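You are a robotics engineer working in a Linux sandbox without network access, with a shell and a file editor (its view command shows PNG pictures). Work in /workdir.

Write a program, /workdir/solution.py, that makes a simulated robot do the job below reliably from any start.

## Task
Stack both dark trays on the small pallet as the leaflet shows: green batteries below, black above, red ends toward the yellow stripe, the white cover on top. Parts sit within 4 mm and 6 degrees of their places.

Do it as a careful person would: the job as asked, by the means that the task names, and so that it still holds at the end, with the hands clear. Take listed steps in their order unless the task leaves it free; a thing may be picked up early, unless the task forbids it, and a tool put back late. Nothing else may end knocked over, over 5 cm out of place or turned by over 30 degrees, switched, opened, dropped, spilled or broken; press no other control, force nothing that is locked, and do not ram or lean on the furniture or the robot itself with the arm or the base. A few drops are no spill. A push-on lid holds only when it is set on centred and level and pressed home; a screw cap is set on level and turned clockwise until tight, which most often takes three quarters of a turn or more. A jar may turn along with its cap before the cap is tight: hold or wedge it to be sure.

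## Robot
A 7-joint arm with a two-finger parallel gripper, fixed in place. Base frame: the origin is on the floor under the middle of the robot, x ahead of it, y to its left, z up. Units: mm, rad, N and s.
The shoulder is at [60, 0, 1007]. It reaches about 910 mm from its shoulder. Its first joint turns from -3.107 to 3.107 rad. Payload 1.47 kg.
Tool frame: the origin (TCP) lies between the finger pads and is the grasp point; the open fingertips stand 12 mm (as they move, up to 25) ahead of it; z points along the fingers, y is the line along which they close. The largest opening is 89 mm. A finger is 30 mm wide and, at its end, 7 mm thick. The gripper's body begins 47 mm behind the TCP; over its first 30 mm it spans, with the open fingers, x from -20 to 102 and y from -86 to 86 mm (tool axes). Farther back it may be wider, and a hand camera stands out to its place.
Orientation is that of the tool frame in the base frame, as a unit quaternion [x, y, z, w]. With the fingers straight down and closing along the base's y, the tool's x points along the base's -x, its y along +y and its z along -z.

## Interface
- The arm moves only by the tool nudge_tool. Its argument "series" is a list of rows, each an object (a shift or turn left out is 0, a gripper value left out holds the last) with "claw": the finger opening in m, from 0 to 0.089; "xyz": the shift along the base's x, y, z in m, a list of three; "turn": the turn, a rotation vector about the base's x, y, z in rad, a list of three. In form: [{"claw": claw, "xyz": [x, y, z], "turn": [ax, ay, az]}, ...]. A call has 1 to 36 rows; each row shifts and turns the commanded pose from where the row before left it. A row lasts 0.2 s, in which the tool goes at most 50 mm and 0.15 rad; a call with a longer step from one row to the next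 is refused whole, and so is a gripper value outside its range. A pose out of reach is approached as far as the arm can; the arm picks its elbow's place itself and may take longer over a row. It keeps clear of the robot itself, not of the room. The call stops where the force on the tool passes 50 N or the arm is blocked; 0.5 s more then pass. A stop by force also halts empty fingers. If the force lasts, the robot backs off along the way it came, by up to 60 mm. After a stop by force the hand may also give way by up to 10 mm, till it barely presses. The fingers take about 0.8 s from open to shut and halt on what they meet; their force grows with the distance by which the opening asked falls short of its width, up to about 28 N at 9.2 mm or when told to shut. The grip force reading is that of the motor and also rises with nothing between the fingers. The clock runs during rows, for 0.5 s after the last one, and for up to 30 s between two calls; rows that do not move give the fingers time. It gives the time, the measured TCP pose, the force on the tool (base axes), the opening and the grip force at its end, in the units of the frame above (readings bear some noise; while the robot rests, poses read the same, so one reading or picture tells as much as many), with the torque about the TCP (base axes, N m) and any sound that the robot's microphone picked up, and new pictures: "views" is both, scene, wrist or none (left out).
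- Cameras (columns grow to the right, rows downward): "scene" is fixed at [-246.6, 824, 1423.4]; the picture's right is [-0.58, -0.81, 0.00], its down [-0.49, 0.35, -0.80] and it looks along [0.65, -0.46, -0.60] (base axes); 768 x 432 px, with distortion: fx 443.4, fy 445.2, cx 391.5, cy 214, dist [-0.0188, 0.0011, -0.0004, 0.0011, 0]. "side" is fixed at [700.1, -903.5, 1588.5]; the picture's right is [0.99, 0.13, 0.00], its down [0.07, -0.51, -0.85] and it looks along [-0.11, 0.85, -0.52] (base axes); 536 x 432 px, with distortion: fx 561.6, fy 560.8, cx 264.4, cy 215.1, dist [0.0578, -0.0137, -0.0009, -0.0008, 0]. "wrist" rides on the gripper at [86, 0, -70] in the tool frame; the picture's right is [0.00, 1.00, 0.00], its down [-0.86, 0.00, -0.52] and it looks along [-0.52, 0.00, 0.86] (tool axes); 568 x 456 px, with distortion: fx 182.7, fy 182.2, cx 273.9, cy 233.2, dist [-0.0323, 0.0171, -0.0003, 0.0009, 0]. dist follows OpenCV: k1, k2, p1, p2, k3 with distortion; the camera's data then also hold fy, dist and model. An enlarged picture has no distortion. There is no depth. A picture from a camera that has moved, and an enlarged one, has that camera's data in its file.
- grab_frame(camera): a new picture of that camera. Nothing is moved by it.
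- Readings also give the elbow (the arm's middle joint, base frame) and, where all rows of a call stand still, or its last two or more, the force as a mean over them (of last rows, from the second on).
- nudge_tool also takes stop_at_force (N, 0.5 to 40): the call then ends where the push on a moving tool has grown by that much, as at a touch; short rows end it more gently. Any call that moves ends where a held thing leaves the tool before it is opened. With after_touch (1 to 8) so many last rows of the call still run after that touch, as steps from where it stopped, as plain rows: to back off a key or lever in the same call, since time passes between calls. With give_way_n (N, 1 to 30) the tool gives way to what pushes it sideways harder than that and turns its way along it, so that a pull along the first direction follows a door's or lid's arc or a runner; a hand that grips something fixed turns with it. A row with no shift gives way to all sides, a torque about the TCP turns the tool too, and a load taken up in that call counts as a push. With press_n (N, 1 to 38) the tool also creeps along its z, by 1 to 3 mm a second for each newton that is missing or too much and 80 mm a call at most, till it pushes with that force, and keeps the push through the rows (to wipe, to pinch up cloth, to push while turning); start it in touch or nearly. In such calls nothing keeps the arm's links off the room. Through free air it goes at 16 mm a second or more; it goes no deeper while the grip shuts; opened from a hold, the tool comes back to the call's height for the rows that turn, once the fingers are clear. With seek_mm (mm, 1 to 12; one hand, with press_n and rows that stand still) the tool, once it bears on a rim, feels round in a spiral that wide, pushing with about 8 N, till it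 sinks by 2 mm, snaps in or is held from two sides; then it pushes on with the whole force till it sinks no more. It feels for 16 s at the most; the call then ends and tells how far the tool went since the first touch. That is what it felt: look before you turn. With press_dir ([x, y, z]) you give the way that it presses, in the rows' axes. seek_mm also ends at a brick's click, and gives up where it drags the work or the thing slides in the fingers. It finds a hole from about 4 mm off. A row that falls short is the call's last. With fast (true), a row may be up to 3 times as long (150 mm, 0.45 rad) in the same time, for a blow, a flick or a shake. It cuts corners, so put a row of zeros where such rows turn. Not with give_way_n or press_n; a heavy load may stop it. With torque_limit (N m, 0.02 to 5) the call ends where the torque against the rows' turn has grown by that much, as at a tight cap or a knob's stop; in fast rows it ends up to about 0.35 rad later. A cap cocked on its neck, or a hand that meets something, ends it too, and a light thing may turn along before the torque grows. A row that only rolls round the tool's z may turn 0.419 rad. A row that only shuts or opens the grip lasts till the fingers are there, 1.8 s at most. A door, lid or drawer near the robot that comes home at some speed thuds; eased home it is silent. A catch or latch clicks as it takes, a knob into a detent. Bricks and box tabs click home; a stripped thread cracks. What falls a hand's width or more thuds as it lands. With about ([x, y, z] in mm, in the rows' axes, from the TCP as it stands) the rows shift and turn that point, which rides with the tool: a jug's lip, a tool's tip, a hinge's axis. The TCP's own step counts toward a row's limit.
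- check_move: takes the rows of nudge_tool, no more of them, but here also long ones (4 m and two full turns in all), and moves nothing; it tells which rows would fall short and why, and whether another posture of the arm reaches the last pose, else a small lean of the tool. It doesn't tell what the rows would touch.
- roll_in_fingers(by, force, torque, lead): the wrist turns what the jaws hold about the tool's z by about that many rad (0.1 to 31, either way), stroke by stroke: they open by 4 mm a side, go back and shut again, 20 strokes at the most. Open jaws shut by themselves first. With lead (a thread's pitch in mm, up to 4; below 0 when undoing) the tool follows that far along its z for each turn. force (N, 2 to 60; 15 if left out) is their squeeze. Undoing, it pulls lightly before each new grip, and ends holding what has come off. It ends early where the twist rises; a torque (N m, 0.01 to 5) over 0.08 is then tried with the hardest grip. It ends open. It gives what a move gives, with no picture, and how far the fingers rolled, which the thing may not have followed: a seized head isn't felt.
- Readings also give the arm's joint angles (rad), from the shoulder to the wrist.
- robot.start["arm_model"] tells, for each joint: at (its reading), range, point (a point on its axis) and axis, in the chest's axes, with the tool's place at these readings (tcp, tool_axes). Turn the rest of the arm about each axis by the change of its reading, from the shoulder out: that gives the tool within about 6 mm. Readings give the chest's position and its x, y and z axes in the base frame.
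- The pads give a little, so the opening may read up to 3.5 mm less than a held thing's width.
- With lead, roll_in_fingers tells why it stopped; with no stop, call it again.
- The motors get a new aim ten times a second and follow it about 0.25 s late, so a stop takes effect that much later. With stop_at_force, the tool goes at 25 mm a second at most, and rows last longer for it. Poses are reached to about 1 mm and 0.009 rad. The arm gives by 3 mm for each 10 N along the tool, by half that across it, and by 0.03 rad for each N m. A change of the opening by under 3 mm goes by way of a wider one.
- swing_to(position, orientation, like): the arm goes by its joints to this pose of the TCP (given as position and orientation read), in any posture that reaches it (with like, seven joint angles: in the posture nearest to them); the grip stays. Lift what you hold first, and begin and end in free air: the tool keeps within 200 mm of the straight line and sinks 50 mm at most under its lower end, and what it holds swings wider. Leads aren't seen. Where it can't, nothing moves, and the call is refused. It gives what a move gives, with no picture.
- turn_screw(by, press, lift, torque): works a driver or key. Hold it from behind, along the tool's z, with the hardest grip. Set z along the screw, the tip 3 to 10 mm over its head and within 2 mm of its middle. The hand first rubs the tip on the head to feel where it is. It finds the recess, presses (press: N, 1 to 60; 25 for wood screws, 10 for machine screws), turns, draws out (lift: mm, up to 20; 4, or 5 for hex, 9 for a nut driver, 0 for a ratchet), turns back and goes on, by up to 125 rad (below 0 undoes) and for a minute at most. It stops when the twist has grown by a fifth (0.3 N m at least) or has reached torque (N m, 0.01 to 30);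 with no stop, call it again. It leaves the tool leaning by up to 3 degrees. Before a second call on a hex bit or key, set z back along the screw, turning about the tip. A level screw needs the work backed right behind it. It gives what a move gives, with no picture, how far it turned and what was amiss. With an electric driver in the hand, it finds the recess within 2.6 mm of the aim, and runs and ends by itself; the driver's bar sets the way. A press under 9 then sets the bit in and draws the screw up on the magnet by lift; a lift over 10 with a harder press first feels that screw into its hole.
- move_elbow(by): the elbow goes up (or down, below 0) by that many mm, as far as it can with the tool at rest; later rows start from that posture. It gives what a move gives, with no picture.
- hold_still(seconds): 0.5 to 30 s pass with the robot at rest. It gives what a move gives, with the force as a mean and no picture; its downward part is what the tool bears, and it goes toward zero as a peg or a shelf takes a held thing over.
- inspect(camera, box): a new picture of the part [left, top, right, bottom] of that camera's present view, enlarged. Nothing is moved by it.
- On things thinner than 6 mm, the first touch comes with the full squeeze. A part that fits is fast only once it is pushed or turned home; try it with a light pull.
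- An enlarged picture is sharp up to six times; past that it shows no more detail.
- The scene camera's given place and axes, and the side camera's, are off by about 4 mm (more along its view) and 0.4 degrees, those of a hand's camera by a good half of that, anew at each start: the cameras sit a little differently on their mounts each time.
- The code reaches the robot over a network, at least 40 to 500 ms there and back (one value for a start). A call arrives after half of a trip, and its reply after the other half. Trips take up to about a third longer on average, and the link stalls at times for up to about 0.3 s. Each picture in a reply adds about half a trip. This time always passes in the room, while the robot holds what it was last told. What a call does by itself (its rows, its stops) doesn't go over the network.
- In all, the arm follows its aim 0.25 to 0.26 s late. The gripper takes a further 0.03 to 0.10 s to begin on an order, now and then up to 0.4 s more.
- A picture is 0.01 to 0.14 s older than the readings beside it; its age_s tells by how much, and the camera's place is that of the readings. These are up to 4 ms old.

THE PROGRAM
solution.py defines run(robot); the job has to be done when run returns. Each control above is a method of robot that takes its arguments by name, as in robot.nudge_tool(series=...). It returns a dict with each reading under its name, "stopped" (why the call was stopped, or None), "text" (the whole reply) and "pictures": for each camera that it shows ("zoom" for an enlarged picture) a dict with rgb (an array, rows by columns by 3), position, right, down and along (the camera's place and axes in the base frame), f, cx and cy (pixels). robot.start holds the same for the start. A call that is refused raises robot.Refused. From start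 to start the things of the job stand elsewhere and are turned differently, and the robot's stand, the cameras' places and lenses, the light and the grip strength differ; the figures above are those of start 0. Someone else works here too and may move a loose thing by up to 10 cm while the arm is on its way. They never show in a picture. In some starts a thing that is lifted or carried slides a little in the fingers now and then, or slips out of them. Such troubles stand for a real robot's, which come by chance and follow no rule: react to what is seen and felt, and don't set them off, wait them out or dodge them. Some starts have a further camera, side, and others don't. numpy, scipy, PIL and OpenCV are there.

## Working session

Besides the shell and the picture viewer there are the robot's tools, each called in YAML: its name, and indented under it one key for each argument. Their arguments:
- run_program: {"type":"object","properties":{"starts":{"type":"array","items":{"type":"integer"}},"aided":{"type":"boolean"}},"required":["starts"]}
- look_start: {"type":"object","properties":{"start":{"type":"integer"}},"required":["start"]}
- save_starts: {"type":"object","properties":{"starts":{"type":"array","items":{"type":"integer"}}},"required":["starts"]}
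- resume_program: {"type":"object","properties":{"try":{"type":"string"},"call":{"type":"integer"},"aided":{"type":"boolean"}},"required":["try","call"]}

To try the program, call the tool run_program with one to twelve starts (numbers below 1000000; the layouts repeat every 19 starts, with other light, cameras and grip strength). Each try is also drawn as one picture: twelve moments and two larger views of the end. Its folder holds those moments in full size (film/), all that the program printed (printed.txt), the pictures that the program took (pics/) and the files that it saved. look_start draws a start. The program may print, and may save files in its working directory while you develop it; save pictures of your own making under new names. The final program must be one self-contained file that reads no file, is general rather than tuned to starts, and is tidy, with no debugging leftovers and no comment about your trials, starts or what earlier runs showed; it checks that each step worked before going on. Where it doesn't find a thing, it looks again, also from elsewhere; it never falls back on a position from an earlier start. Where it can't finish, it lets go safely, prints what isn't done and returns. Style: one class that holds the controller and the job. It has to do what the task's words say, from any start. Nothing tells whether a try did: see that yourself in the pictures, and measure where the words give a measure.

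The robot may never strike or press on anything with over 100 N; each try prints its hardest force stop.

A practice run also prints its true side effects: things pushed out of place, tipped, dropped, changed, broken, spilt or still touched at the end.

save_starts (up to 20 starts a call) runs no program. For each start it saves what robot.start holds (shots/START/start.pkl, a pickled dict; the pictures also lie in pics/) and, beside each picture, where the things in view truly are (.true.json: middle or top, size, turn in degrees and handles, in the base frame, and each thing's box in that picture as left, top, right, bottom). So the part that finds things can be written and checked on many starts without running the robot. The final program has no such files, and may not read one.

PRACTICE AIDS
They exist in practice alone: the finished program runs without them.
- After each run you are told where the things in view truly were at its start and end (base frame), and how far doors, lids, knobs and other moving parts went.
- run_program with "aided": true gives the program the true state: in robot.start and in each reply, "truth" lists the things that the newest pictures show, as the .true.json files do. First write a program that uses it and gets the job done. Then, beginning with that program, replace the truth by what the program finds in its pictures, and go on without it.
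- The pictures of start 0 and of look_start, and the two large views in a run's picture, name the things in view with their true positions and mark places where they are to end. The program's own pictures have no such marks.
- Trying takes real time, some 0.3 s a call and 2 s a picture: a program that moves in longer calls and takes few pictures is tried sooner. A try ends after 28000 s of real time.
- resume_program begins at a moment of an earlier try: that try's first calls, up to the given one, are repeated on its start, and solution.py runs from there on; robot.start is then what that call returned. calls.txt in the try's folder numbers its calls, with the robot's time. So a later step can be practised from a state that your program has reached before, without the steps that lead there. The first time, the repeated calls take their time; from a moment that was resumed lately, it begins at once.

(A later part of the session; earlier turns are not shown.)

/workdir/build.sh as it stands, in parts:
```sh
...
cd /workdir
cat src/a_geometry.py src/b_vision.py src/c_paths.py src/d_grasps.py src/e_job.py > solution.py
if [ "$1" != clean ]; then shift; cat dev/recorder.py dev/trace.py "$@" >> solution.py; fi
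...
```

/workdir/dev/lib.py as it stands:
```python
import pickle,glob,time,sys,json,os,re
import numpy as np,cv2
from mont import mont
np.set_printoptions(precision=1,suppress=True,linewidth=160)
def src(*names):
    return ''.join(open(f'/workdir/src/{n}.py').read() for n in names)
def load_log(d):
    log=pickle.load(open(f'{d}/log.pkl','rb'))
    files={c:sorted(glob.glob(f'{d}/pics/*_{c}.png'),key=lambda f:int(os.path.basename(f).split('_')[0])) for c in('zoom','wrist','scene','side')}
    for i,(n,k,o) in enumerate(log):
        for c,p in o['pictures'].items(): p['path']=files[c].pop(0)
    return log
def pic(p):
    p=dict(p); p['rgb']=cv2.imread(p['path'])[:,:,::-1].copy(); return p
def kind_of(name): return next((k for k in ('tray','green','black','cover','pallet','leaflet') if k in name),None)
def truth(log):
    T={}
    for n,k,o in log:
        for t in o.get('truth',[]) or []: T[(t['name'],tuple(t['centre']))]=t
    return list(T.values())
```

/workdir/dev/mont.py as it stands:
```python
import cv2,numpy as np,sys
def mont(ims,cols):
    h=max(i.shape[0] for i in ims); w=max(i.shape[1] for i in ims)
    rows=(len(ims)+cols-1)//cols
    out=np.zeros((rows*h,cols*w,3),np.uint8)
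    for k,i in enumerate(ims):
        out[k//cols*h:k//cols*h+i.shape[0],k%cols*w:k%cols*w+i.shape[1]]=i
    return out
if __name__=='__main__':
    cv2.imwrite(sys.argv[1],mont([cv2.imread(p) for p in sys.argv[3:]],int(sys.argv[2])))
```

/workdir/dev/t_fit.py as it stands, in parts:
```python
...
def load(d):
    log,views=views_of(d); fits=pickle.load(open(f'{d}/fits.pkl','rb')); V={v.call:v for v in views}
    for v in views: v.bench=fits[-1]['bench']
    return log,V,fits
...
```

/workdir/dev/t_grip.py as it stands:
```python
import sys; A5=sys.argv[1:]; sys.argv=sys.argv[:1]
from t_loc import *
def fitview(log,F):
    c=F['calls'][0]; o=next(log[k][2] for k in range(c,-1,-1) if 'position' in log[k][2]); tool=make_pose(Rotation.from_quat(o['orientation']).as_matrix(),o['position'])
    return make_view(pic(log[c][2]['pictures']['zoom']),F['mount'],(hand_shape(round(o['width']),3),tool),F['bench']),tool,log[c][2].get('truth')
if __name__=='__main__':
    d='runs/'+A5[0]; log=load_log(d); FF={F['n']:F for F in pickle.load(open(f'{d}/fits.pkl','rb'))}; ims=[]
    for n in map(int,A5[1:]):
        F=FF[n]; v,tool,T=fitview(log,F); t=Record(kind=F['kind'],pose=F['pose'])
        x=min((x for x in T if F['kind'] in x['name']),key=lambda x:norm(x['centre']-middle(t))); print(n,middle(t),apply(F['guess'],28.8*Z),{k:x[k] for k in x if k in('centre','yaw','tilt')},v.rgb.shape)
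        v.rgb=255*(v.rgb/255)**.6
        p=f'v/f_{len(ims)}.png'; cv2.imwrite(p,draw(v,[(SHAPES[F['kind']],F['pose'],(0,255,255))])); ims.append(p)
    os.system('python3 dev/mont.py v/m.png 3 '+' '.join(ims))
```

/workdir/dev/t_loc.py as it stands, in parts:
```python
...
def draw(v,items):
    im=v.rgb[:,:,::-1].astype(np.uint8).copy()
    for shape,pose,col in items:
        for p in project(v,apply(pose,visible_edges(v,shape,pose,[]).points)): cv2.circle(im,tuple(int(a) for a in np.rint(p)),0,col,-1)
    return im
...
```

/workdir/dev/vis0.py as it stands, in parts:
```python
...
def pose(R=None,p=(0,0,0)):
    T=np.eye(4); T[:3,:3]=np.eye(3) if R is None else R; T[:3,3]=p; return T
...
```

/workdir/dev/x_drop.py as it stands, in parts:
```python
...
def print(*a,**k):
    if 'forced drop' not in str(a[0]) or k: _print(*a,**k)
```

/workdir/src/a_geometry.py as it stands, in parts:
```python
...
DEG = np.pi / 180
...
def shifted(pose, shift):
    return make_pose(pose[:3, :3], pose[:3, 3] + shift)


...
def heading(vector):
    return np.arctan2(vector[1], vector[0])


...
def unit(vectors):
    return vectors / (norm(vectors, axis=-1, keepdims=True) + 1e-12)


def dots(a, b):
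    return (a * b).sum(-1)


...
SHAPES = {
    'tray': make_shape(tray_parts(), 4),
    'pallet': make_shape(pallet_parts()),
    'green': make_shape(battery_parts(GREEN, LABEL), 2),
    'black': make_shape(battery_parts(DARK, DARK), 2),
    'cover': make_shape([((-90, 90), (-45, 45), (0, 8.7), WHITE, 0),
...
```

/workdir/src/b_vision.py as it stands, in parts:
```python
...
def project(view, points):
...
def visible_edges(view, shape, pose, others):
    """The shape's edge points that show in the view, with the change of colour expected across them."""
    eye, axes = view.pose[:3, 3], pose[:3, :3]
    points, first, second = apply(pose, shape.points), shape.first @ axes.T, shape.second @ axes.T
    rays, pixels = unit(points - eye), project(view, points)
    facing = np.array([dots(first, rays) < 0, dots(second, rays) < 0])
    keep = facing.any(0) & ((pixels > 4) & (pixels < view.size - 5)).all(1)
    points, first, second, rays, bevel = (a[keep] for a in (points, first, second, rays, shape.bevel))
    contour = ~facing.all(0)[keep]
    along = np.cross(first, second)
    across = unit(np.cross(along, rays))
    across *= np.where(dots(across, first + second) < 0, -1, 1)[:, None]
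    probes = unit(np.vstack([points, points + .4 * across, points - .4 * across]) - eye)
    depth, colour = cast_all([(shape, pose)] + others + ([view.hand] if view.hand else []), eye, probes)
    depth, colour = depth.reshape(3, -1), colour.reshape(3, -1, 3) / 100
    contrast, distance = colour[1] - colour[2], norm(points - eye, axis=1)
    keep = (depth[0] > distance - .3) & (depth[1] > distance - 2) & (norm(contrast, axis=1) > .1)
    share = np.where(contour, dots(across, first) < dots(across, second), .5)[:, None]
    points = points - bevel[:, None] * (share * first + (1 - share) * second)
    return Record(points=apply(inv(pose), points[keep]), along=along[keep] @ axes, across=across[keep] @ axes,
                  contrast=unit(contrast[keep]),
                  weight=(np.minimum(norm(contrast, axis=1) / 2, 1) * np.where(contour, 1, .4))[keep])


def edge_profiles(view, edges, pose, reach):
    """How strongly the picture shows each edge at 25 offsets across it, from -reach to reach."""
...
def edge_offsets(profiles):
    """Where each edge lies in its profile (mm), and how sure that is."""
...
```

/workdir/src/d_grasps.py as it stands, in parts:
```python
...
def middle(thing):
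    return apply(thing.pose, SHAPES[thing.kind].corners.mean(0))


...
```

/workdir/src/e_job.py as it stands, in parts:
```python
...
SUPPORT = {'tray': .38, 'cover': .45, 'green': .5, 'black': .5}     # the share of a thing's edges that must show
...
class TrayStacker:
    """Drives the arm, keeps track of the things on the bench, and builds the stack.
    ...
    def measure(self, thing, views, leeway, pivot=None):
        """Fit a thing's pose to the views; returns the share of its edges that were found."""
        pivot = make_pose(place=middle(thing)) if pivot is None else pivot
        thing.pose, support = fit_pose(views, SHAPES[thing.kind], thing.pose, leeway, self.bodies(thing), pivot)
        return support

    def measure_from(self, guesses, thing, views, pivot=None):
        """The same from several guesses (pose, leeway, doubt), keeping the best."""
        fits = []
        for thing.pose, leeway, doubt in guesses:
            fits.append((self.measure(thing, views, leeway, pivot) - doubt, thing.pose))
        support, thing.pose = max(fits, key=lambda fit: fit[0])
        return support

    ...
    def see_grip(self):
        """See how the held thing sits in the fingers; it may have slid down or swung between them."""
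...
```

```bash
cd /workdir && export OMP_NUM_THREADS=1 && cat > dev/t_grip3.py <<'E'
import sys; A7=sys.argv[1:]; sys.argv=sys.argv[:1]
from t_grip import *
from itertools import groupby
J=TrayStacker(Record(start=pickle.load(open('shots/0/start.pkl','rb'))))
ims=[]
for a in A7:
    d,n=a.split(':'); d='runs/'+d; log=load_log(d); F={F['n']:F for F in pickle.load(open(f'{d}/fits.pkl','rb'))}[int(n)]
    v,tool,T=fitview(log,F)
    t=Record(kind=F['kind'],pose=F['guess'],grip=inv(tool)@F['guess'],fixed=False); m0=middle(t)
    x=min((x for x in T if F['kind'] in x['name']),key=lambda x:norm(x['centre']-m0))
    J.tool,J.held=tool,t; J.things=[Record(kind=k,pose=p,fixed=True) for k,p in F['others']]+[t]; J.look_at=lambda p: v
    def meas(thing,views,leeway,pivot=None):
        s=TrayStacker.measure(J,thing,views,leeway,pivot)
        print('   ',round(leeway[4]/DEG,1),round(s,3),(middle(thing)-x['centre']).round(1),round(np.arccos(min(thing.pose[2,2],1))/DEG,1))
        return s
    J.measure=meas
    print(a,'guess err',(m0-x['centre']).round(1),x.get('tilt'),x['yaw'],round(heading(t.pose[:3,0])/DEG,1),'lean',round(np.arccos(-tool[2,2])/DEG))
    J.see_grip()
    v.rgb=255*(v.rgb/255)**.6
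    p=f'v/f_{len(ims)}.png'; cv2.imwrite(p,draw(v,[(SHAPES[F['kind']],t.pose,(0,255,255))])); ims.append(p)
os.system('python3 dev/mont.py v/m.png 3 '+' '.join(ims))
E
python3 dev/t_grip3.py 015_start27:37 015_start27:47 015_start20:55 015_start22:439 017_start28:64 017_start25:340
```

```text
015_start27:37 guess err [-1.7 -2.1 -0.8] 0 135.0 135.1 lean 5
    15.0 0.624 [-0.5 -1.7 -0.8] 5.2
    0.3 0.608 [-2.1 -3.6 -0.1] 0.1
    5.0 0.652 [-1.  -2.3  0.1] 3.2
    0.3 0.524 [-0.4 -1.6 -1.5] 0.6
    5.0 0.517 [-0.3 -1.6 -1.4] 0.6
    0.3 0.307 [-3.1 -3.4 -9.3] 0.7
    5.0 0.588 [-1.4 -1.7 -7.1] 5.6
    0.3 0.289 [ -3.5  -2.6 -16.9] 0.2
    5.0 0.568 [ -2.5  -1.9 -14.5] 5.3
015_start27:47 guess err [-3.6 -3.8  0.2] 1 135.0 134.7 lean 3
    15.0 0.564 [-4.9 -5.1 -0.2] 1.4
    0.3 0.54 [-4.5 -4.7  0.2] 0.2
    5.0 0.563 [-4.9 -5.  -0.2] 1.4
    0.3 0.486 [-4.8 -4.7 -1.1] 0.8
    5.0 0.569 [-4.9 -5.1 -0.2] 1.4
    0.3 0.357 [ -3.2  -2.  -10.5] 0.3
    5.0 0.552 [-2.7 -3.  -8. ] 8.8
    0.3 0.311 [ -3.9  -3.4 -19.7] 1.9
    5.0 0.393 [ -2.2  -3.6 -19.4] 3.3
015_start20:55 guess err [-3.  -3.2  0.7] 1 -45.0 -44.9 lean 5
    15.0 0.608 [-1.1 -2.4 -0. ] 4.4
    0.3 0.528 [-2.3 -3.2 -0. ] 0.6
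    5.0 0.538 [-1.6 -2.7  0.1] 0.8
    0.3 0.514 [-2.3 -3.2 -0. ] 0.6
    5.0 0.579 [-2.1 -3.2  0.1] 0.9
    0.3 0.432 [-1.3 -0.9 -5.9] 2.1
    5.0 0.531 [-1.4 -2.1 -7.8] 7.0
    0.3 0.308 [ -3.2  -2.7 -18.1] 2.6
    5.0 0.538 [ -2.6  -2.1 -13.7] 7.0
015_start22:439 guess err [ 5.1 -2.7 -1.2] 1 150.0 149.7 lean 45
    15.0 0.935 [-1.3  0.6 -3.9] 5.1
    0.3 0.527 [ 4.4 -2.6  1.7] 0.4
    5.0 0.72 [ 4.  -2.5  1.9] 0.8
    0.3 0.541 [ 4.4 -3.2 -2.5] 0.6
    5.0 0.479 [ 4.9 -3.6 -4. ] 1.8
    0.3 0.438 [  4.2  -2.8 -14.2] 0.5
    5.0 0.308 [  4.1  -2.4 -12.9] 2.0
    0.3 0.346 [  4.4  -3.2 -14.4] 0.6
    5.0 0.295 [  6.   -3.1 -16.2] 1.9
017_start28:64 guess err [ 0.8  0.1 -1.2] 0 180.0 179.8 lean 45
    15.0 0.95 [ 0.3  0.6 -2.7] 4.9
    0.3 0.848 [0.8 0.4 0.4] 0.4
    5.0 0.875 [ 0.7  0.5 -0.7] 1.9
    0.3 0.474 [ 0.5  0.5 -8.5] 0.6
    5.0 0.52 [ 0.5  0.5 -7.9] 0.8
    0.3 0.507 [ 0.1  0.6 -8.8] 0.4
    5.0 0.446 [ -0.1   0.6 -10.5] 2.6
    0.3 0.233 [  0.7   0.5 -19. ] 0.3
    5.0 0.243 [  0.4   0.6 -19.2] 0.8
017_start25:340 guess err [-1.1  0.2 -0.9] 0 0.0 -0.1 lean 16
    15.0 0.878 [-2.1  0.4 -1.1] 3.5
    0.3 0.749 [-0.1  0.2 -0.5] 0.3
    5.0 0.734 [-0.2  0.3 -0.7] 0.4
    0.3 0.717 [-1.3  0.2 -1.7] 0.2
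    5.0 0.751 [-2.6  0.5 -3.6] 2.7
    0.3 0.571 [ -2.5   0.3 -10.1] 0.2
    5.0 0.622 [  1.4   0.3 -13.4] 5.0
    0.3 0.467 [ -2.1  -0.4 -18.8] 0.3
    5.0 0.474 [ -2.6   0.6 -19.3] 0.7
```

View /workdir/v/m.png

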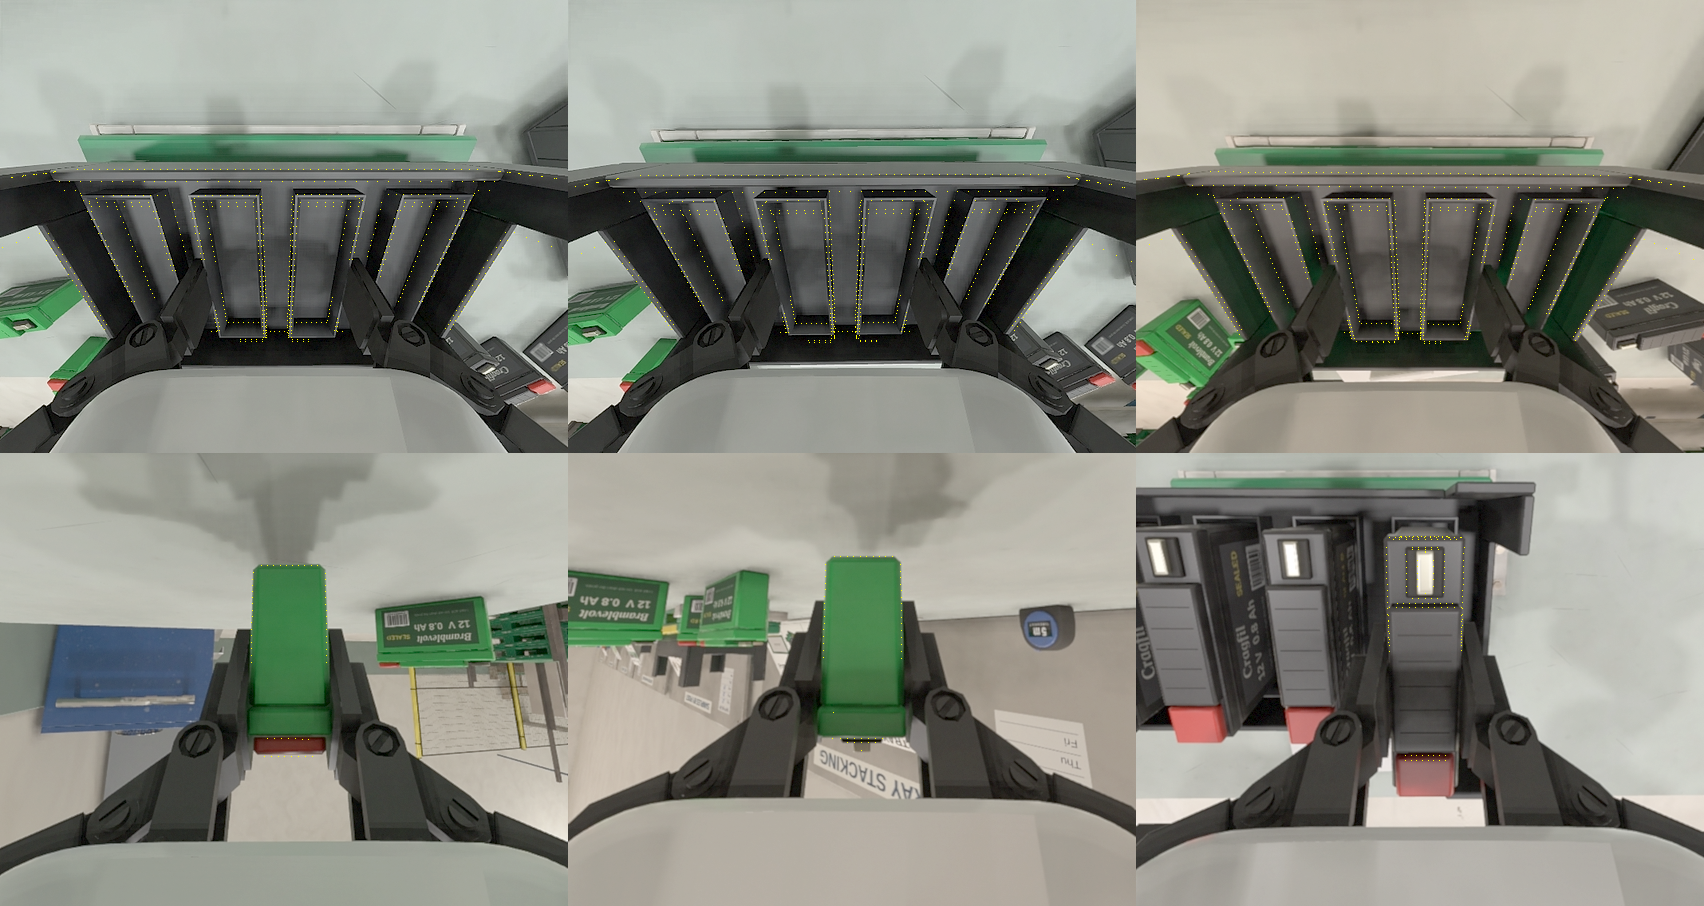

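```bash
cd /workdir && export OMP_NUM_THREADS=1 && cat > dev/t_grip4.py <<'E'
import sys; A6=sys.argv[1:]; sys.argv=sys.argv[:1]
from t_grip import *
from itertools import groupby
for d in [d for a in A6[1:] for d in sorted(glob.glob(f'runs/{a}*'))]:
    if not os.path.exists(f'{d}/fits.pkl'): continue
    log=load_log(d); line=[]
    for c,G in groupby(pickle.load(open(f'{d}/fits.pkl','rb')),key=lambda F:tuple(F['calls'])):
        G=list(G)
        if len(c)!=1 or len(G)!=5 or G[0]['kind'] not in A6[0]: continue
        F=max(G,key=lambda F:F['guess'][2,3]); v,tool,T=fitview(log,F)
        t=Record(kind=F['kind'],pose=F['guess']); m0=middle(t)
        X_=[x for x in T or [] if F['kind'] in x['name'] and norm(x['centre']-m0)<22]
        if not X_: continue
        x=X_[0]; e=(m0-x['centre'])@tool[:3,:3]
        line.append(f"[{F['n']} c{c[0]} z{m0[2]:.0f} l{np.arccos(-tool[2,2])/DEG:.0f} e{e[0]:.1f},{e[1]:.1f},{e[2]:.1f} t{x.get('tilt')}]")
    print(d[5:],*line)
E
python3 dev/t_grip4.py tray 015 017; ls runs | sed 's/_start.*//' | uniq -c; cat dev/recorder.py | head -60
```

```text
015_start20 [55 c96 z841 l5 e-4.3,0.1,-1.0 t1] [60 c103 z836 l6 e-3.6,0.6,-0.3 t1] [134 c280 z914 l30 e1.4,0.4,1.4 t0]
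015_start21 [3 c39 z840 l25 e-0.2,0.3,-1.5 t0]
015_start22 [3 c36 z841 l20 e0.8,0.6,-0.6 t0] [547 c969 z913 l15 e0.2,0.2,-2.3 t2]
015_start23 [3 c36 z840 l0 e0.1,0.2,-2.5 t0] [270 c467 z912 l25 e-0.5,-0.1,-1.4 t2]
015_start25 [3 c39 z841 l0 e0.5,0.1,-1.5 t0] [287 c452 z913 l0 e-1.0,0.3,0.7 t0]
015_start27 [37 c72 z839 l5 e-2.8,0.3,0.6 t0] [42 c79 z837 l5 e-2.5,1.1,-0.2 t2] [47 c86 z838 l3 e-5.2,0.1,-0.6 t1] [52 c91 z835 l2 e-6.2,0.3,0.4 t3] [253 c438 z914 l10 e0.8,0.2,-1.4 t1]
015_start28 [3 c37 z839 l0 e0.3,0.6,-0.1 t0] [203 c445 z913 l15 e-0.3,0.7,-1.5 t2]
015_start30 [29 c61 z840 l20 e-1.1,0.7,0.9 t1] [137 c292 z914 l15 e0.3,0.1,-7.8 t4]
015_start34 [29 c61 z841 l10 e-1.6,-0.2,-0.4 t0] [229 c469 z913 l10 e-1.5,-0.2,-0.3 t1]
015_start36 [3 c40 z842 l0 e-0.4,-0.3,-0.8 t0] [261 c563 z912 l20 e0.6,0.1,0.1 t0]
017_start20 [4 c38 z840 l0 e-0.2,0.3,-4.9 t0] [352 c659 z913 l30 e0.4,0.2,-0.4 t1]
017_start21 [30 c69 z840 l0 e-0.9,-0.0,-1.3 t0] [220 c346 z914 l20 e-0.6,0.3,1.3 t1]
017_start23 [4 c36 z840 l0 e1.9,-0.5,-0.1 t1] [253 c567 z914 l25 e-0.3,-0.1,-2.2 t2]
017_start25 [4 c36 z839 l0 e1.0,0.0,-0.5 t0] [280 c459 z914 l0 e-0.2,-0.0,-0.3 t0] [285 c466 z911 l0 e0.3,-0.8,-5.1 t0]
017_start27 [30 c69 z843 l5 e-0.2,-0.4,0.3 t0] [172 c294 z915 l10 e1.1,0.0,0.1 t1]
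017_start28 [193 c416 z914 l15 e1.0,-0.1,-2.0 t2]
017_start30 [4 c37 z840 l0 e-1.7,-0.1,-1.4 t0]
017_start31 [30 c64 z839 l5 e-1.8,-0.1,0.4 t1] [70 c198 z913 l10 e-0.8,-0.2,0.5 t0]
017_start35 [4 c37 z840 l0 e-0.3,-0.2,1.3 t0] [96 c240 z911 l10 e0.5,-0.2,0.7 t0]
017_start37 [4 c36 z839 l0 e-1.5,0.4,0.3 t0] [104 c230 z914 l0 e0.2,-0.4,-1.8 t1]
      1 002
      1 003
      1 004
      1 005
      1 006
      1 007
     12 008
      5 009
      8 010
      6 011
      1 012
      8 013
     10 014
     10 015
      1 016
     10 017
import pickle
class Recorder:
    def __init__(s,robot):
        s._r=robot; s.start=robot.start; s.Refused=robot.Refused; s.log=[('start',{},s._strip(robot.start))]
    def _strip(s,o):
        o=dict(o); o['pictures']={k:{a:b for a,b in p.items() if a!='rgb'} for k,p in o.get('pictures',{}).items()}; return o
    def __getattr__(s,name):
        f=getattr(s._r,name)
        def g(**k):
            try: o=f(**k)
            except s.Refused as e:
                s.log.append((name,k,{'refused':str(e),'pictures':{}})); raise
            s.log.append((name,k,s._strip(o)))
            if len(s.log)%25==0: s.save()
            return o
        return g
    def save(s): pickle.dump(s.log,open('log.pkl','wb'))
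```

```bash
cd /workdir && ls -t dev/*.py | head -50; cat dev/t_loc.py | head -40; cat dev/trace.py
```

```text
dev/t_grip4.py
dev/t_grip3.py
dev/t_grip2.py
dev/t_grip.py
dev/x_cfg.py
dev/x_drop.py
dev/t_chain.py
dev/t_chain2.py
dev/x_tip.py
dev/x_state.py
dev/trace.py
dev/t_drop3.py
dev/t_drop2.py
dev/t_drop.py
dev/t_rest.py
dev/t_c21.py
dev/t_reg4.py
dev/t_reg3.py
dev/t_reg2.py
dev/t_reg.py
dev/t_d22.py
dev/t_c22.py
dev/t_bend.py
dev/t_l2.py
dev/t_l3.py
dev/t_loc.py
dev/t_locs.py
dev/t_j.py
dev/t_m2.py
dev/t_moved.py
dev/t_leaf.py
dev/t_c25.py
dev/x_drag.py
dev/mk_state.py
dev/t_var.py
dev/t_dims.py
dev/t_show.py
dev/t_bias.py
dev/t_chk.py
dev/t_fit.py
dev/t_plan.py
dev/t_hand.py
dev/t_label.py
dev/t_det.py
dev/common.py
dev/t_col.py
dev/lib.py
dev/recorder.py
dev/collect.py
dev/t_pal.py
import sys
args=sys.argv[1:]
from lib import *
exec(src('a_geometry','b_vision','c_paths','d_grasps','e_job'))
def case(d,n):
    log=load_log(d); L=pickle.load(open(f'{d}/locs.pkl','rb'))[n]
    def view(c):
        o=next(log[k][2] for k in range(c,-1,-1) if 'position' in log[k][2]); tool=make_pose(Rotation.from_quat(o['orientation']).as_matrix(),o['position'])
        return make_view(pic(log[c][2]['pictures']['zoom']),L['mount'],(hand_shape(round(o['width']),3),tool),L['bench'])
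    J=TrayStacker(Record(start=pickle.load(open('shots/0/start.pkl','rb'))))
    J.things=[Record(kind=k,pose=p,fixed=f) for k,p,f in L['things']]; J.pallet=J.things[0]; J.bench_height=J.pallet.pose[2,3]
    return J,[view(c) for c in L['calls']],L
def draw(v,items):
    im=v.rgb[:,:,::-1].astype(np.uint8).copy()
    for shape,pose,col in items:
        for p in project(v,apply(pose,visible_edges(v,shape,pose,[]).points)): cv2.circle(im,tuple(int(a) for a in np.rint(p)),0,col,-1)
    return im
if __name__=='__main__':
  ims=[]
  for a in args:
    d,n=a.split(':'); J,views,L=case('runs/'+d,int(n)); ev=[make_evidence(v,J.bodies()) for v in views]; items=[]
    for kind in J.missing():
        for pose in [q for m in MARKS[kind] for q in likely_poses(ev,kind,m,L['centre'])]:
            t=Record(kind=kind,pose=pose,fixed=False); s0=skin_scores(ev,kind,pose[None,:3,:3],pose[None,:3,3])[0]
            sup=J.measure(t,views,slack(6,6,5,5),make_pose(place=middle(t))); s1=skin_scores(ev,kind,t.pose[None,:3,:3],t.pose[None,:3,3])[0]
            print(a,kind,f'{s0:.2f}->{s1:.2f} sup {sup:.2f}',middle(t),'x',t.pose[:3,0]*100,'z',t.pose[:3,2]*100); items.append((sup+s1,t))
    best=[(SHAPES[t.kind],t.pose,(0,255,255)) for _,t in sorted(items,key=lambda i:-i[0])[:1]]
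    for v in views[::2]:
        p=f'v/f_{len(ims)}.png'; cv2.imwrite(p,draw(v,best)); ims.append(p)
  os.system('python3 dev/mont.py v/m.png 3 '+' '.join(ims))


import pickle, time, traceback
_T=open('trace.txt','w',buffering=1); _S={}
np.set_printoptions(precision=1,suppress=True,linewidth=200)
def _p(P): return f"{P[:3,3]} yaw {heading(P[:3,0])/DEG:.1f} up {P[:3,2]*100}"
def _d(a,b,F=None):
    F=np.eye(4) if F is None else F
    return f"d {(b[:3,3]-a[:3,3])@F[:3,:3]} r {turn_between(a,b)@F[:3,:3]/DEG}"
def _log(*a):
    s=_S.get('s'); print(f"[{len(s.robot.log)-1 if s else 0} {s.reply['clock'] if s else 0:.0f}s]",*a,file=_T)
def _wrap(name,before=None,after=None):
    f=getattr(TrayStacker,name,None)
    if f is None: return
    def g(self,*a,**k):
        _S['s']=self; m=before(self,*a,**k) if before else None
        try: r=f(self,*a,**k)
        except (RuntimeError,self.robot.Refused) as e:
            if not hasattr(e,'seen'): e.seen=1; _log('!!',name,e,'| w',self.reply['width'],'F',self.reply['wrist_force'],'|',self.reply['text'][:200].replace('\n',' ; ') if self.reply['stopped'] else '')
            raise
        if after: after(self,r,m,*a,**k)
        return r
    setattr(TrayStacker,name,g)
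_wrap('follow',None,lambda s,r,m,poses,**k: (r or (_S.get('v') )) and _log('follow',len(poses),'touch' if r else '',_d(poses[-1],s.tool),'F',s.reply['wrist_force'],(s.reply['stopped'] or '')[:18]))
_wrap('settle',None,lambda s,r,m,goal: _log('settled',_d(goal,s.tool)))
_wrap('set_opening',None,lambda s,r,m,o: o==0 and _log('shut',s.reply['width'],s.reply['grasp_force'],'F',s.reply['wrist_force']))
def _fit(s,r,m,thing,views,leeway,pivot=None,*a,**k):
    _S['n']=_S.get('n',0)+1
    _log('measure#%d'%_S['n'],thing.kind,f'sup {r:.2f}',_p(thing.pose),_d(m,thing.pose,pivot),f"Fz {s.reply['wrist_force'][2]} w {s.reply['width']}" if s.held else '')
    _S.setdefault('fits',[]).append(dict(n=_S['n'],calls=[v.call for v in views],kind=thing.kind,guess=m,pose=thing.pose,support=r,slack=leeway,pivot=pivot,mount=s.mount,bench=s.bench_colour,
        others=[(o.kind,o.pose) for o in s.things if o is not thing and o.kind!='leaflet' and norm(middle(o)-middle(thing))<260]))
_wrap('measure',lambda s,thing,*a,**k: thing.pose,_fit)
_wrap('wrist_view',None,lambda s,r,m,p: setattr(r,'call',len(s.robot.log)-1))
def _cal(s,r,m):
    _log('pallet',_p(s.pallet.pose),'mount',s.mount[:3,3],Rotation.from_matrix(s.mount[:3,:3]).as_rotvec()*1000,'bench',s.bench_colour,s.bench_height); pickle.dump((s.pallet.pose,s.mount),open('cal.pkl','wb'))
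_wrap('calibrate',None,_cal)
_wrap('find_leaflet',None,lambda s,r,m: _log('leaflet',[_p(t.pose) for t in s.things if t.kind=='leaflet']))
_wrap('survey',None,lambda s,r,m,*a,**k: _log('survey',' | '.join(f'{t.kind} {t.pose[:3,3]} {heading(t.pose[:3,0])/DEG:.0f} q{getattr(t,"quality",0):.2f}' for t in s.things if not t.fixed)))
def _plan(s,r,m,things,goals,*a,**k):
    if not r: return things and _log('plan none',len(things))
    g=r.grasp; tip=apply(g.pose,[0,0,fingertip(g.width)])
    _log(f'plan {r.thing.kind} {r.thing.pose[:3,3]} cost {r.cost:.1f} w {g.width} open {g.opening} tip {tip} z {g.pose[:3,2]*100} twists {to_polar(r.thing.pose@g.pose)[3]/DEG:.0f} {to_polar(r.goal@g.pose)[3]/DEG:.0f} ({time.time()-m:.1f}s)')
_wrap('plan',lambda *a,**k: time.time(),_plan)
def _chk(s,r,m,thing,goal):
    on=goal[2,3]>s.bench_height+30 and goal[2,2]>.9 and norm((goal[:3,3]-s.pallet.pose[:3,3])[:2])<100
    _log(('SEATED' if is_at(thing,[goal],3) else '!! NOT SEATED') if on else '## set aside',thing.kind,_d(goal,thing.pose,s.pallet.pose))
_wrap('check',None,_chk)
_wrap('straighten',lambda s: _log('straighten',s.reply['joint angles']))
def _loc(s,r,m,views,centre):
    _log('locate',centre,'missing',s.missing(),'->',(r.kind,_p(r.pose)) if r else None,f'({time.time()-m:.1f}s)')
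    _S.setdefault('locs',[]).append(dict(calls=[v.call for v in views],centre=centre,things=[(o.kind,o.pose,o.fixed) for o in s.things],missing=s.missing(),found=(r.kind,r.pose) if r else None,mount=s.mount,bench=s.bench_colour))
_wrap('locate',lambda *a,**k: time.time(),_loc)
_wrap('search',lambda s,p: _log('search',p))
_wrap('forget',lambda s,t: _log('forget',t.kind,t.pose[:3,3]))
_wrap('plan_aside',None,lambda s,r,m,things,views: things and _log('aside',len(things),(_p(r.goal) if r.grasp else ('drag',r.shift)) if r else None))
_wrap('plan_freeing',None,lambda s,r,m,things,views: _log('## freeing',(_p(r.goal) if r.grasp else ('tip',r.tool[:3,3],r.shift)) if r else None))
_wrap('creep',None,lambda s,r,m,goal,*a: r and _log('creep touch',_d(goal,s.tool)))
_wrap('recover',None,lambda s,r,m,*a,**k: _log('recovered'))
for _n in ('travel','approach','pick','see_grip','set_down','place','put_back','let_go','stroke'): _wrap(_n)
_run=run
def run(robot):
    robot=Recorder(robot)
    try: _run(robot)
    except Exception: _log('!! CRASH',traceback.format_exc()); print('crash',traceback.format_exc()[-300:])
    finally: robot.save(); pickle.dump(_S.get('fits',[]),open('fits.pkl','wb')); pickle.dump(_S.get('locs',[]),open('locs.pkl','wb'))
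```

```bash
cd /workdir && export OMP_NUM_THREADS=1 && cat > dev/t_all.py <<'E'
import sys; A8=sys.argv[1:]; sys.argv=sys.argv[:1]
from t_grip import *
from multiprocessing import Pool
from itertools import groupby
J=TrayStacker(Record(start=pickle.load(open('shots/0/start.pkl','rb'))))
def viewof(log,F,c):
    return fitview(log,dict(F,calls=[c]))
def go(d):
    log=load_log(d); out=[]
    for c,G in groupby(pickle.load(open(f'{d}/fits.pkl','rb')),key=lambda F:tuple(F['calls'])):
        G=list(G); F=G[0]
        if F['kind']=='pallet' or len(c)>2: continue
        what={(1,1):'pick',(1,5):'grip',(2,2):'check'}.get((len(c),len(G)))
        if not what or what not in A8[0]: continue
        if what=='grip': F=max(G,key=lambda F:F['guess'][2,3])
        vs=[viewof(log,F,k) for k in c]; views=[v[0] for v in vs]; tool,T=vs[-1][1:]
        t=Record(kind=F['kind'],pose=F['guess'],grip=inv(tool)@F['guess'],fixed=False); m0=middle(t)
        X_=[x for x in T or [] if F['kind'] in x['name'] and norm(x['centre']-m0)<(22 if what=='grip' else 12)]
        if not X_: continue
        x=X_[0]; J.tool,J.held=tool,t; J.things=[Record(kind=k,pose=p,fixed=True) for k,p in F['others']]+[t]; J.look_at=lambda p: views[0]
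        if what=='grip':
            sup=[]; J.measure_from=lambda *a: sup.append(TrayStacker.measure_from(J,*a)) or 1
            J.see_grip(); s=sup[0]; del J.measure_from
        elif what=='pick': s=J.measure(t,views,F['slack'])
        else: s=J.measure_from([(G[0]['guess'],G[0]['slack'],.02),(G[1]['guess'],G[1]['slack'],0)],t,views)
        e=middle(t)-x['centre']; tilt=np.arccos(min(t.pose[2,2],1))/DEG-x.get('tilt',0)
        out.append((d[5:],F['n'],what,t.kind,norm(e[:2]),e[2],tilt,s,norm((m0-x['centre'])[:2]),x.get('tilt',0)))
    return out
if __name__=='__main__':
    with Pool(2) as p: O=sum(p.map(go,[d for a in A8[1:] for d in sorted(glob.glob(f'runs/{a}*'))],1),[])
    for o in O:
        if o[4]>2.6 or abs(o[5])>3 or abs(o[6])>3 or o[7]<SUPPORT[o[3]]: print(*o[:4],np.array(o[4:]).round(2).tolist())
    for k in sorted({o[2:4] for o in O}):
        E=np.array([o[4:8] for o in O if o[2:4]==k]); print(k,len(E),'rms',np.sqrt((E[:,:3]**2).mean(0)).round(2).tolist(),'support',np.percentile(E[:,3],[0,5,50]).round(2).tolist())
E
time python3 dev/t_all.py pick,grip,check 015 017 > v/base.txt; cat v/base.txt
```

```text
015_start20 54 pick tray [3.01, 0.1, 0.46, 0.6, 0.47, 13.0]
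015_start20 55 grip tray [3.93, -0.0, -0.43, 0.52, 4.37, 1.0]
015_start22 261 grip green [1.92, -3.74, 0.07, 0.8, 0.42, 90.0]
015_start22 439 grip green [1.45, -3.88, 4.06, 0.83, 5.78, 1.0]
015_start22 444 check green [3.86, -0.75, 0.22, 0.61, 6.28, 0.0]
015_start22 496 pick green [1.04, 0.69, 3.5, 0.79, 0.68, 90.0]
015_start25 255 grip green [3.09, 1.09, 0.36, 0.74, 3.91, 90.0]
015_start27 37 grip tray [4.13, -0.08, 0.12, 0.6, 2.72, 0.0]
015_start27 42 grip tray [5.51, -0.34, 0.07, 0.55, 2.69, 2.0]
015_start27 47 grip tray [6.48, 0.21, -0.85, 0.54, 5.22, 1.0]
015_start28 61 grip green [3.02, 1.8, 0.41, 0.78, 0.96, 90.0]
015_start30 229 pick black [2.77, 0.84, 4.08, 0.85, 1.54, 90.0]
015_start30 230 grip black [1.33, -0.62, 3.71, 0.84, 1.53, 86.0]
015_start34 96 pick green [0.75, -0.2, 3.33, 0.8, 0.99, 90.0]
015_start34 146 pick green [1.25, 0.34, 3.15, 0.79, 1.05, 90.0]
017_start20 138 grip green [4.91, 0.79, 0.09, 0.65, 19.82, 91.0]
017_start21 130 grip green [1.9, -14.17, -5.6, 0.74, 0.2, 90.0]
017_start25 170 pick green [0.53, 0.96, 5.04, 0.86, 0.61, 90.0]
017_start25 340 grip black [2.14, -1.08, 3.48, 0.78, 1.11, 0.0]
017_start25 345 grip black [0.85, 2.52, -3.78, 0.76, 1.83, 4.0]
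017_start25 349 check black [2.78, 3.96, -6.34, 0.57, 3.83, 9.0]
017_start25 351 pick black [2.39, 3.98, -6.34, 0.73, 2.78, 9.0]
017_start25 357 check black [1.33, -3.2, -5.18, 0.46, 3.41, 9.0]
017_start28 64 grip green [0.72, -2.69, 4.87, 0.85, 0.83, 0.0]
017_start31 374 grip black [0.4, -2.38, -4.74, 0.9, 1.95, 5.0]
('check', 'black') 85 rms [1.11, 0.68, 0.92] support [0.46, 0.73, 0.81]
('check', 'cover') 19 rms [0.82, 0.25, 0.13] support [0.74, 0.76, 0.84]
('check', 'green') 129 rms [1.04, 0.42, 0.31] support [0.61, 0.82, 0.88]
('check', 'tray') 36 rms [0.96, 0.41, 0.16] support [0.6, 0.6, 0.74]
('grip', 'black') 87 rms [1.07, 0.77, 1.01] support [0.7, 0.82, 0.88]
('grip', 'cover') 19 rms [0.96, 0.62, 0.9] support [0.69, 0.7, 0.81]
('grip', 'green') 130 rms [1.11, 1.46, 0.93] support [0.63, 0.75, 0.93]
('grip', 'tray') 42 rms [1.84, 0.37, 0.44] support [0.52, 0.55, 0.76]
('pick', 'black') 106 rms [1.05, 0.52, 0.82] support [0.73, 0.85, 0.94]
('pick', 'cover') 19 rms [0.9, 0.3, 0.0] support [0.8, 0.85, 0.89]
('pick', 'green') 194 rms [0.97, 0.39, 0.98] support [0.67, 0.78, 0.93]
('pick', 'tray') 49 rms [1.11, 0.4, 0.1] support [0.43, 0.59, 0.78]
real	3m54.726s
user	7m11.518s
sys	0m15.262s
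```

```bash
cd /workdir && export OMP_NUM_THREADS=1 && cp src/b_vision.py v/b_vision.bak && python3 - <<'E'
s=open('src/b_vision.py').read()
s=s.replace("contrast=unit(contrast[keep]),","contrast=unit(contrast - .8 * contrast.mean(1, keepdims=True))[keep],")
open('src/b_vision.py','w').write(s)
E
time python3 dev/t_all.py pick,grip,check 015 017 > v/chroma.txt; cat v/chroma.txt
```

```text
015_start20 54 pick tray [3.01, 0.13, 0.46, 0.6, 0.47, 13.0]
015_start20 60 grip tray [4.53, -0.39, -0.54, 0.57, 3.61, 1.0]
015_start22 439 grip green [1.81, -3.93, 3.48, 0.81, 5.78, 1.0]
015_start22 444 check green [3.88, -0.82, 0.2, 0.6, 6.28, 0.0]
015_start22 496 pick green [1.03, 0.68, 3.5, 0.79, 0.68, 90.0]
015_start25 255 grip green [2.67, 0.93, 0.33, 0.73, 3.91, 90.0]
015_start27 37 grip tray [4.13, -0.08, 0.12, 0.61, 2.72, 0.0]
015_start27 42 grip tray [5.49, -0.34, 0.07, 0.54, 2.69, 2.0]
015_start30 229 pick black [2.77, 0.85, 4.08, 0.85, 1.54, 90.0]
015_start30 230 grip black [1.33, -0.62, 3.72, 0.84, 1.53, 86.0]
015_start34 96 pick green [0.74, -0.2, 3.33, 0.8, 0.99, 90.0]
015_start34 146 pick green [1.21, 0.34, 3.15, 0.81, 1.05, 90.0]
017_start20 138 grip green [4.29, 0.59, 0.15, 0.7, 19.82, 91.0]
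017_start20 320 grip green [1.84, -0.96, -3.27, 0.93, 1.47, 4.0]
017_start21 130 grip green [1.83, -13.79, -5.49, 0.74, 0.2, 90.0]
017_start25 170 pick green [0.55, 0.96, 5.04, 0.87, 0.61, 90.0]
017_start25 345 grip black [1.1, 2.58, -3.77, 0.73, 1.83, 4.0]
017_start25 349 check black [2.77, 3.92, -6.33, 0.58, 3.83, 9.0]
017_start25 351 pick black [2.38, 3.97, -6.34, 0.72, 2.78, 9.0]
017_start25 357 check black [1.48, -3.37, -5.4, 0.45, 3.41, 9.0]
017_start31 374 grip black [0.42, -2.41, -4.74, 0.88, 1.95, 5.0]
017_start35 172 grip black [3.91, 4.7, 8.8, 0.51, 20.69, 1.0]
('check', 'black') 85 rms [1.09, 0.68, 0.94] support [0.45, 0.75, 0.81]
('check', 'cover') 19 rms [0.82, 0.26, 0.13] support [0.74, 0.76, 0.84]
('check', 'green') 129 rms [1.05, 0.39, 0.23] support [0.6, 0.79, 0.85]
('check', 'tray') 36 rms [0.95, 0.41, 0.15] support [0.65, 0.68, 0.79]
('grip', 'black') 87 rms [1.11, 0.84, 1.31] support [0.51, 0.81, 0.9]
('grip', 'cover') 19 rms [0.98, 0.62, 0.88] support [0.69, 0.71, 0.81]
('grip', 'green') 130 rms [1.02, 1.37, 0.86] support [0.7, 0.77, 0.96]
('grip', 'tray') 42 rms [1.6, 0.36, 0.44] support [0.54, 0.58, 0.78]
('pick', 'black') 106 rms [1.05, 0.51, 0.82] support [0.72, 0.84, 0.94]
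('pick', 'cover') 19 rms [0.9, 0.3, 0.0] support [0.8, 0.85, 0.89]
('pick', 'green') 194 rms [0.96, 0.39, 0.98] support [0.7, 0.8, 0.94]
('pick', 'tray') 49 rms [1.11, 0.4, 0.1] support [0.43, 0.59, 0.78]
real	3m44.700s
user	6m47.417s
sys	0m14.711s
```

```bash
cd /workdir && export OMP_NUM_THREADS=1 && cp v/b_vision.bak src/b_vision.py && cat > dev/t_g5.py <<'E'
import sys; A7=sys.argv[1:]; sys.argv=sys.argv[:1]
from t_grip import *
ims=[]
for a in A7:
    d,n=a.split(':'); d='runs/'+d; log=load_log(d); F={F['n']:F for F in pickle.load(open(f'{d}/fits.pkl','rb'))}[int(n)]
    v,tool,T=fitview(log,F)
    t=Record(kind=F['kind'],pose=F['guess']); m0=middle(t)
    x=min((x for x in T if F['kind'] in x['name']),key=lambda x:norm(x['centre']-m0))
    pose=shifted(t.pose,x['centre']-m0); others=[(SHAPES[k],p) for k,p in F['others']]
    e=visible_edges(v,SHAPES[t.kind],pose,others); pr=edge_profiles(v,e,pose,5); off,sure=edge_offsets(pr)
    S=3; im=cv2.resize((255*(v.rgb/255)**.6)[:,:,::-1].astype(np.uint8),None,fx=S,fy=S,interpolation=cv2.INTER_CUBIC)
    for p,q,w,s in zip(project(v,pr.points),project(v,pr.points+off[:,None]*pr.direction),e.weight,sure):
        p,q=[tuple(int(a) for a in np.rint(z*S+1)) for z in (p,q)]
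        if s>.3: cv2.line(im,p,q,(0,0,255),1)
        cv2.circle(im,p,1+int(w*5),(0,255,255),1)
    cv2.imwrite('v/m.png',im[380:1150])
E
python3 dev/t_g5.py 015_start27:37
```

```text
(no output)
```

View /workdir/v/m.png

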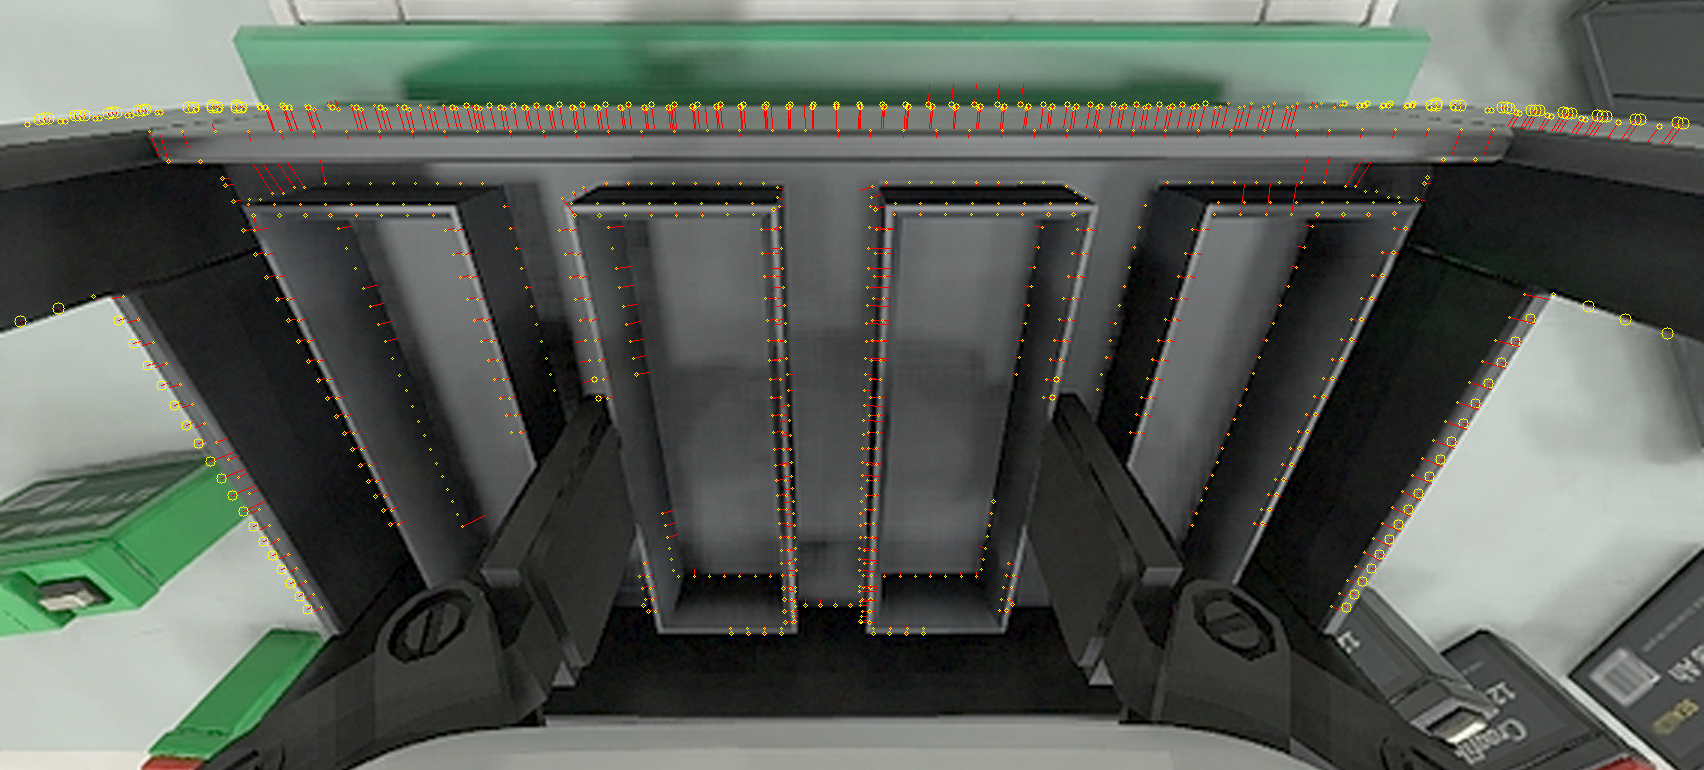

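```bash
cd /workdir && export OMP_NUM_THREADS=1 && python3 - <<'E'
s=open('src/b_vision.py').read()
s=s.replace("keep = facing.any(0) & ((pixels > 4)","keep = (np.minimum(dots(first, rays), dots(second, rays)) < -.2) & ((pixels > 4)")
open('src/b_vision.py','w').write(s)
E
time python3 dev/t_all.py pick,grip,check 015 017 > v/graze.txt; cat v/graze.txt
```

```text
015_start22 111 grip green [1.15, -2.86, 4.79, 0.86, 0.38, 0.0]
015_start22 261 grip green [1.92, -3.74, 0.07, 0.8, 0.42, 90.0]
015_start22 329 grip green [3.22, 0.45, -0.07, 0.89, 1.07, 90.0]
015_start22 439 grip green [1.45, -3.88, 4.06, 0.83, 5.78, 1.0]
015_start22 496 pick green [1.04, 0.69, 3.5, 0.77, 0.68, 90.0]
015_start25 255 grip green [3.04, 1.07, 0.37, 0.73, 3.91, 90.0]
015_start30 229 pick black [1.64, 0.86, 4.08, 0.91, 1.54, 90.0]
015_start30 230 grip black [0.61, -0.46, 3.16, 0.92, 1.53, 86.0]
015_start34 96 pick green [0.75, -0.21, 3.33, 0.79, 0.99, 90.0]
015_start34 146 pick green [1.25, 0.34, 3.15, 0.79, 1.05, 90.0]
017_start20 138 grip green [4.99, 0.78, 0.06, 0.66, 19.82, 91.0]
017_start21 130 grip green [1.9, -14.17, -5.6, 0.74, 0.2, 90.0]
017_start25 170 pick green [0.52, 0.97, 5.04, 0.87, 0.61, 90.0]
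017_start25 349 check black [2.54, 3.93, -7.59, 0.55, 3.83, 9.0]
017_start25 351 pick black [2.4, 3.99, -6.34, 0.7, 2.78, 9.0]
017_start25 357 check black [1.18, -3.15, -5.26, 0.44, 3.41, 9.0]
017_start28 64 grip green [0.72, -2.69, 4.87, 0.85, 0.83, 0.0]
017_start31 374 grip black [0.39, -2.38, -4.73, 0.93, 1.95, 5.0]
('check', 'black') 85 rms [1.16, 0.67, 1.03] support [0.44, 0.74, 0.82]
('check', 'cover') 19 rms [0.84, 0.27, 0.16] support [0.77, 0.82, 0.9]
('check', 'green') 129 rms [1.0, 0.39, 0.31] support [0.78, 0.8, 0.89]
('check', 'tray') 36 rms [0.92, 0.48, 0.16] support [0.72, 0.74, 0.82]
('grip', 'black') 87 rms [1.01, 0.74, 0.8] support [0.7, 0.82, 0.89]
('grip', 'cover') 19 rms [0.95, 0.62, 0.9] support [0.69, 0.7, 0.81]
('grip', 'green') 130 rms [1.12, 1.48, 1.05] support [0.63, 0.79, 0.93]
('grip', 'tray') 42 rms [0.96, 0.36, 0.43] support [0.61, 0.65, 0.78]
('pick', 'black') 106 rms [1.04, 0.52, 0.82] support [0.7, 0.84, 0.94]
('pick', 'cover') 19 rms [0.9, 0.3, 0.0] support [0.8, 0.85, 0.89]
('pick', 'green') 194 rms [0.98, 0.39, 0.98] support [0.67, 0.78, 0.93]
('pick', 'tray') 49 rms [0.92, 0.37, 0.1] support [0.53, 0.62, 0.79]
real	3m35.905s
user	6m36.296s
sys	0m14.150s
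```

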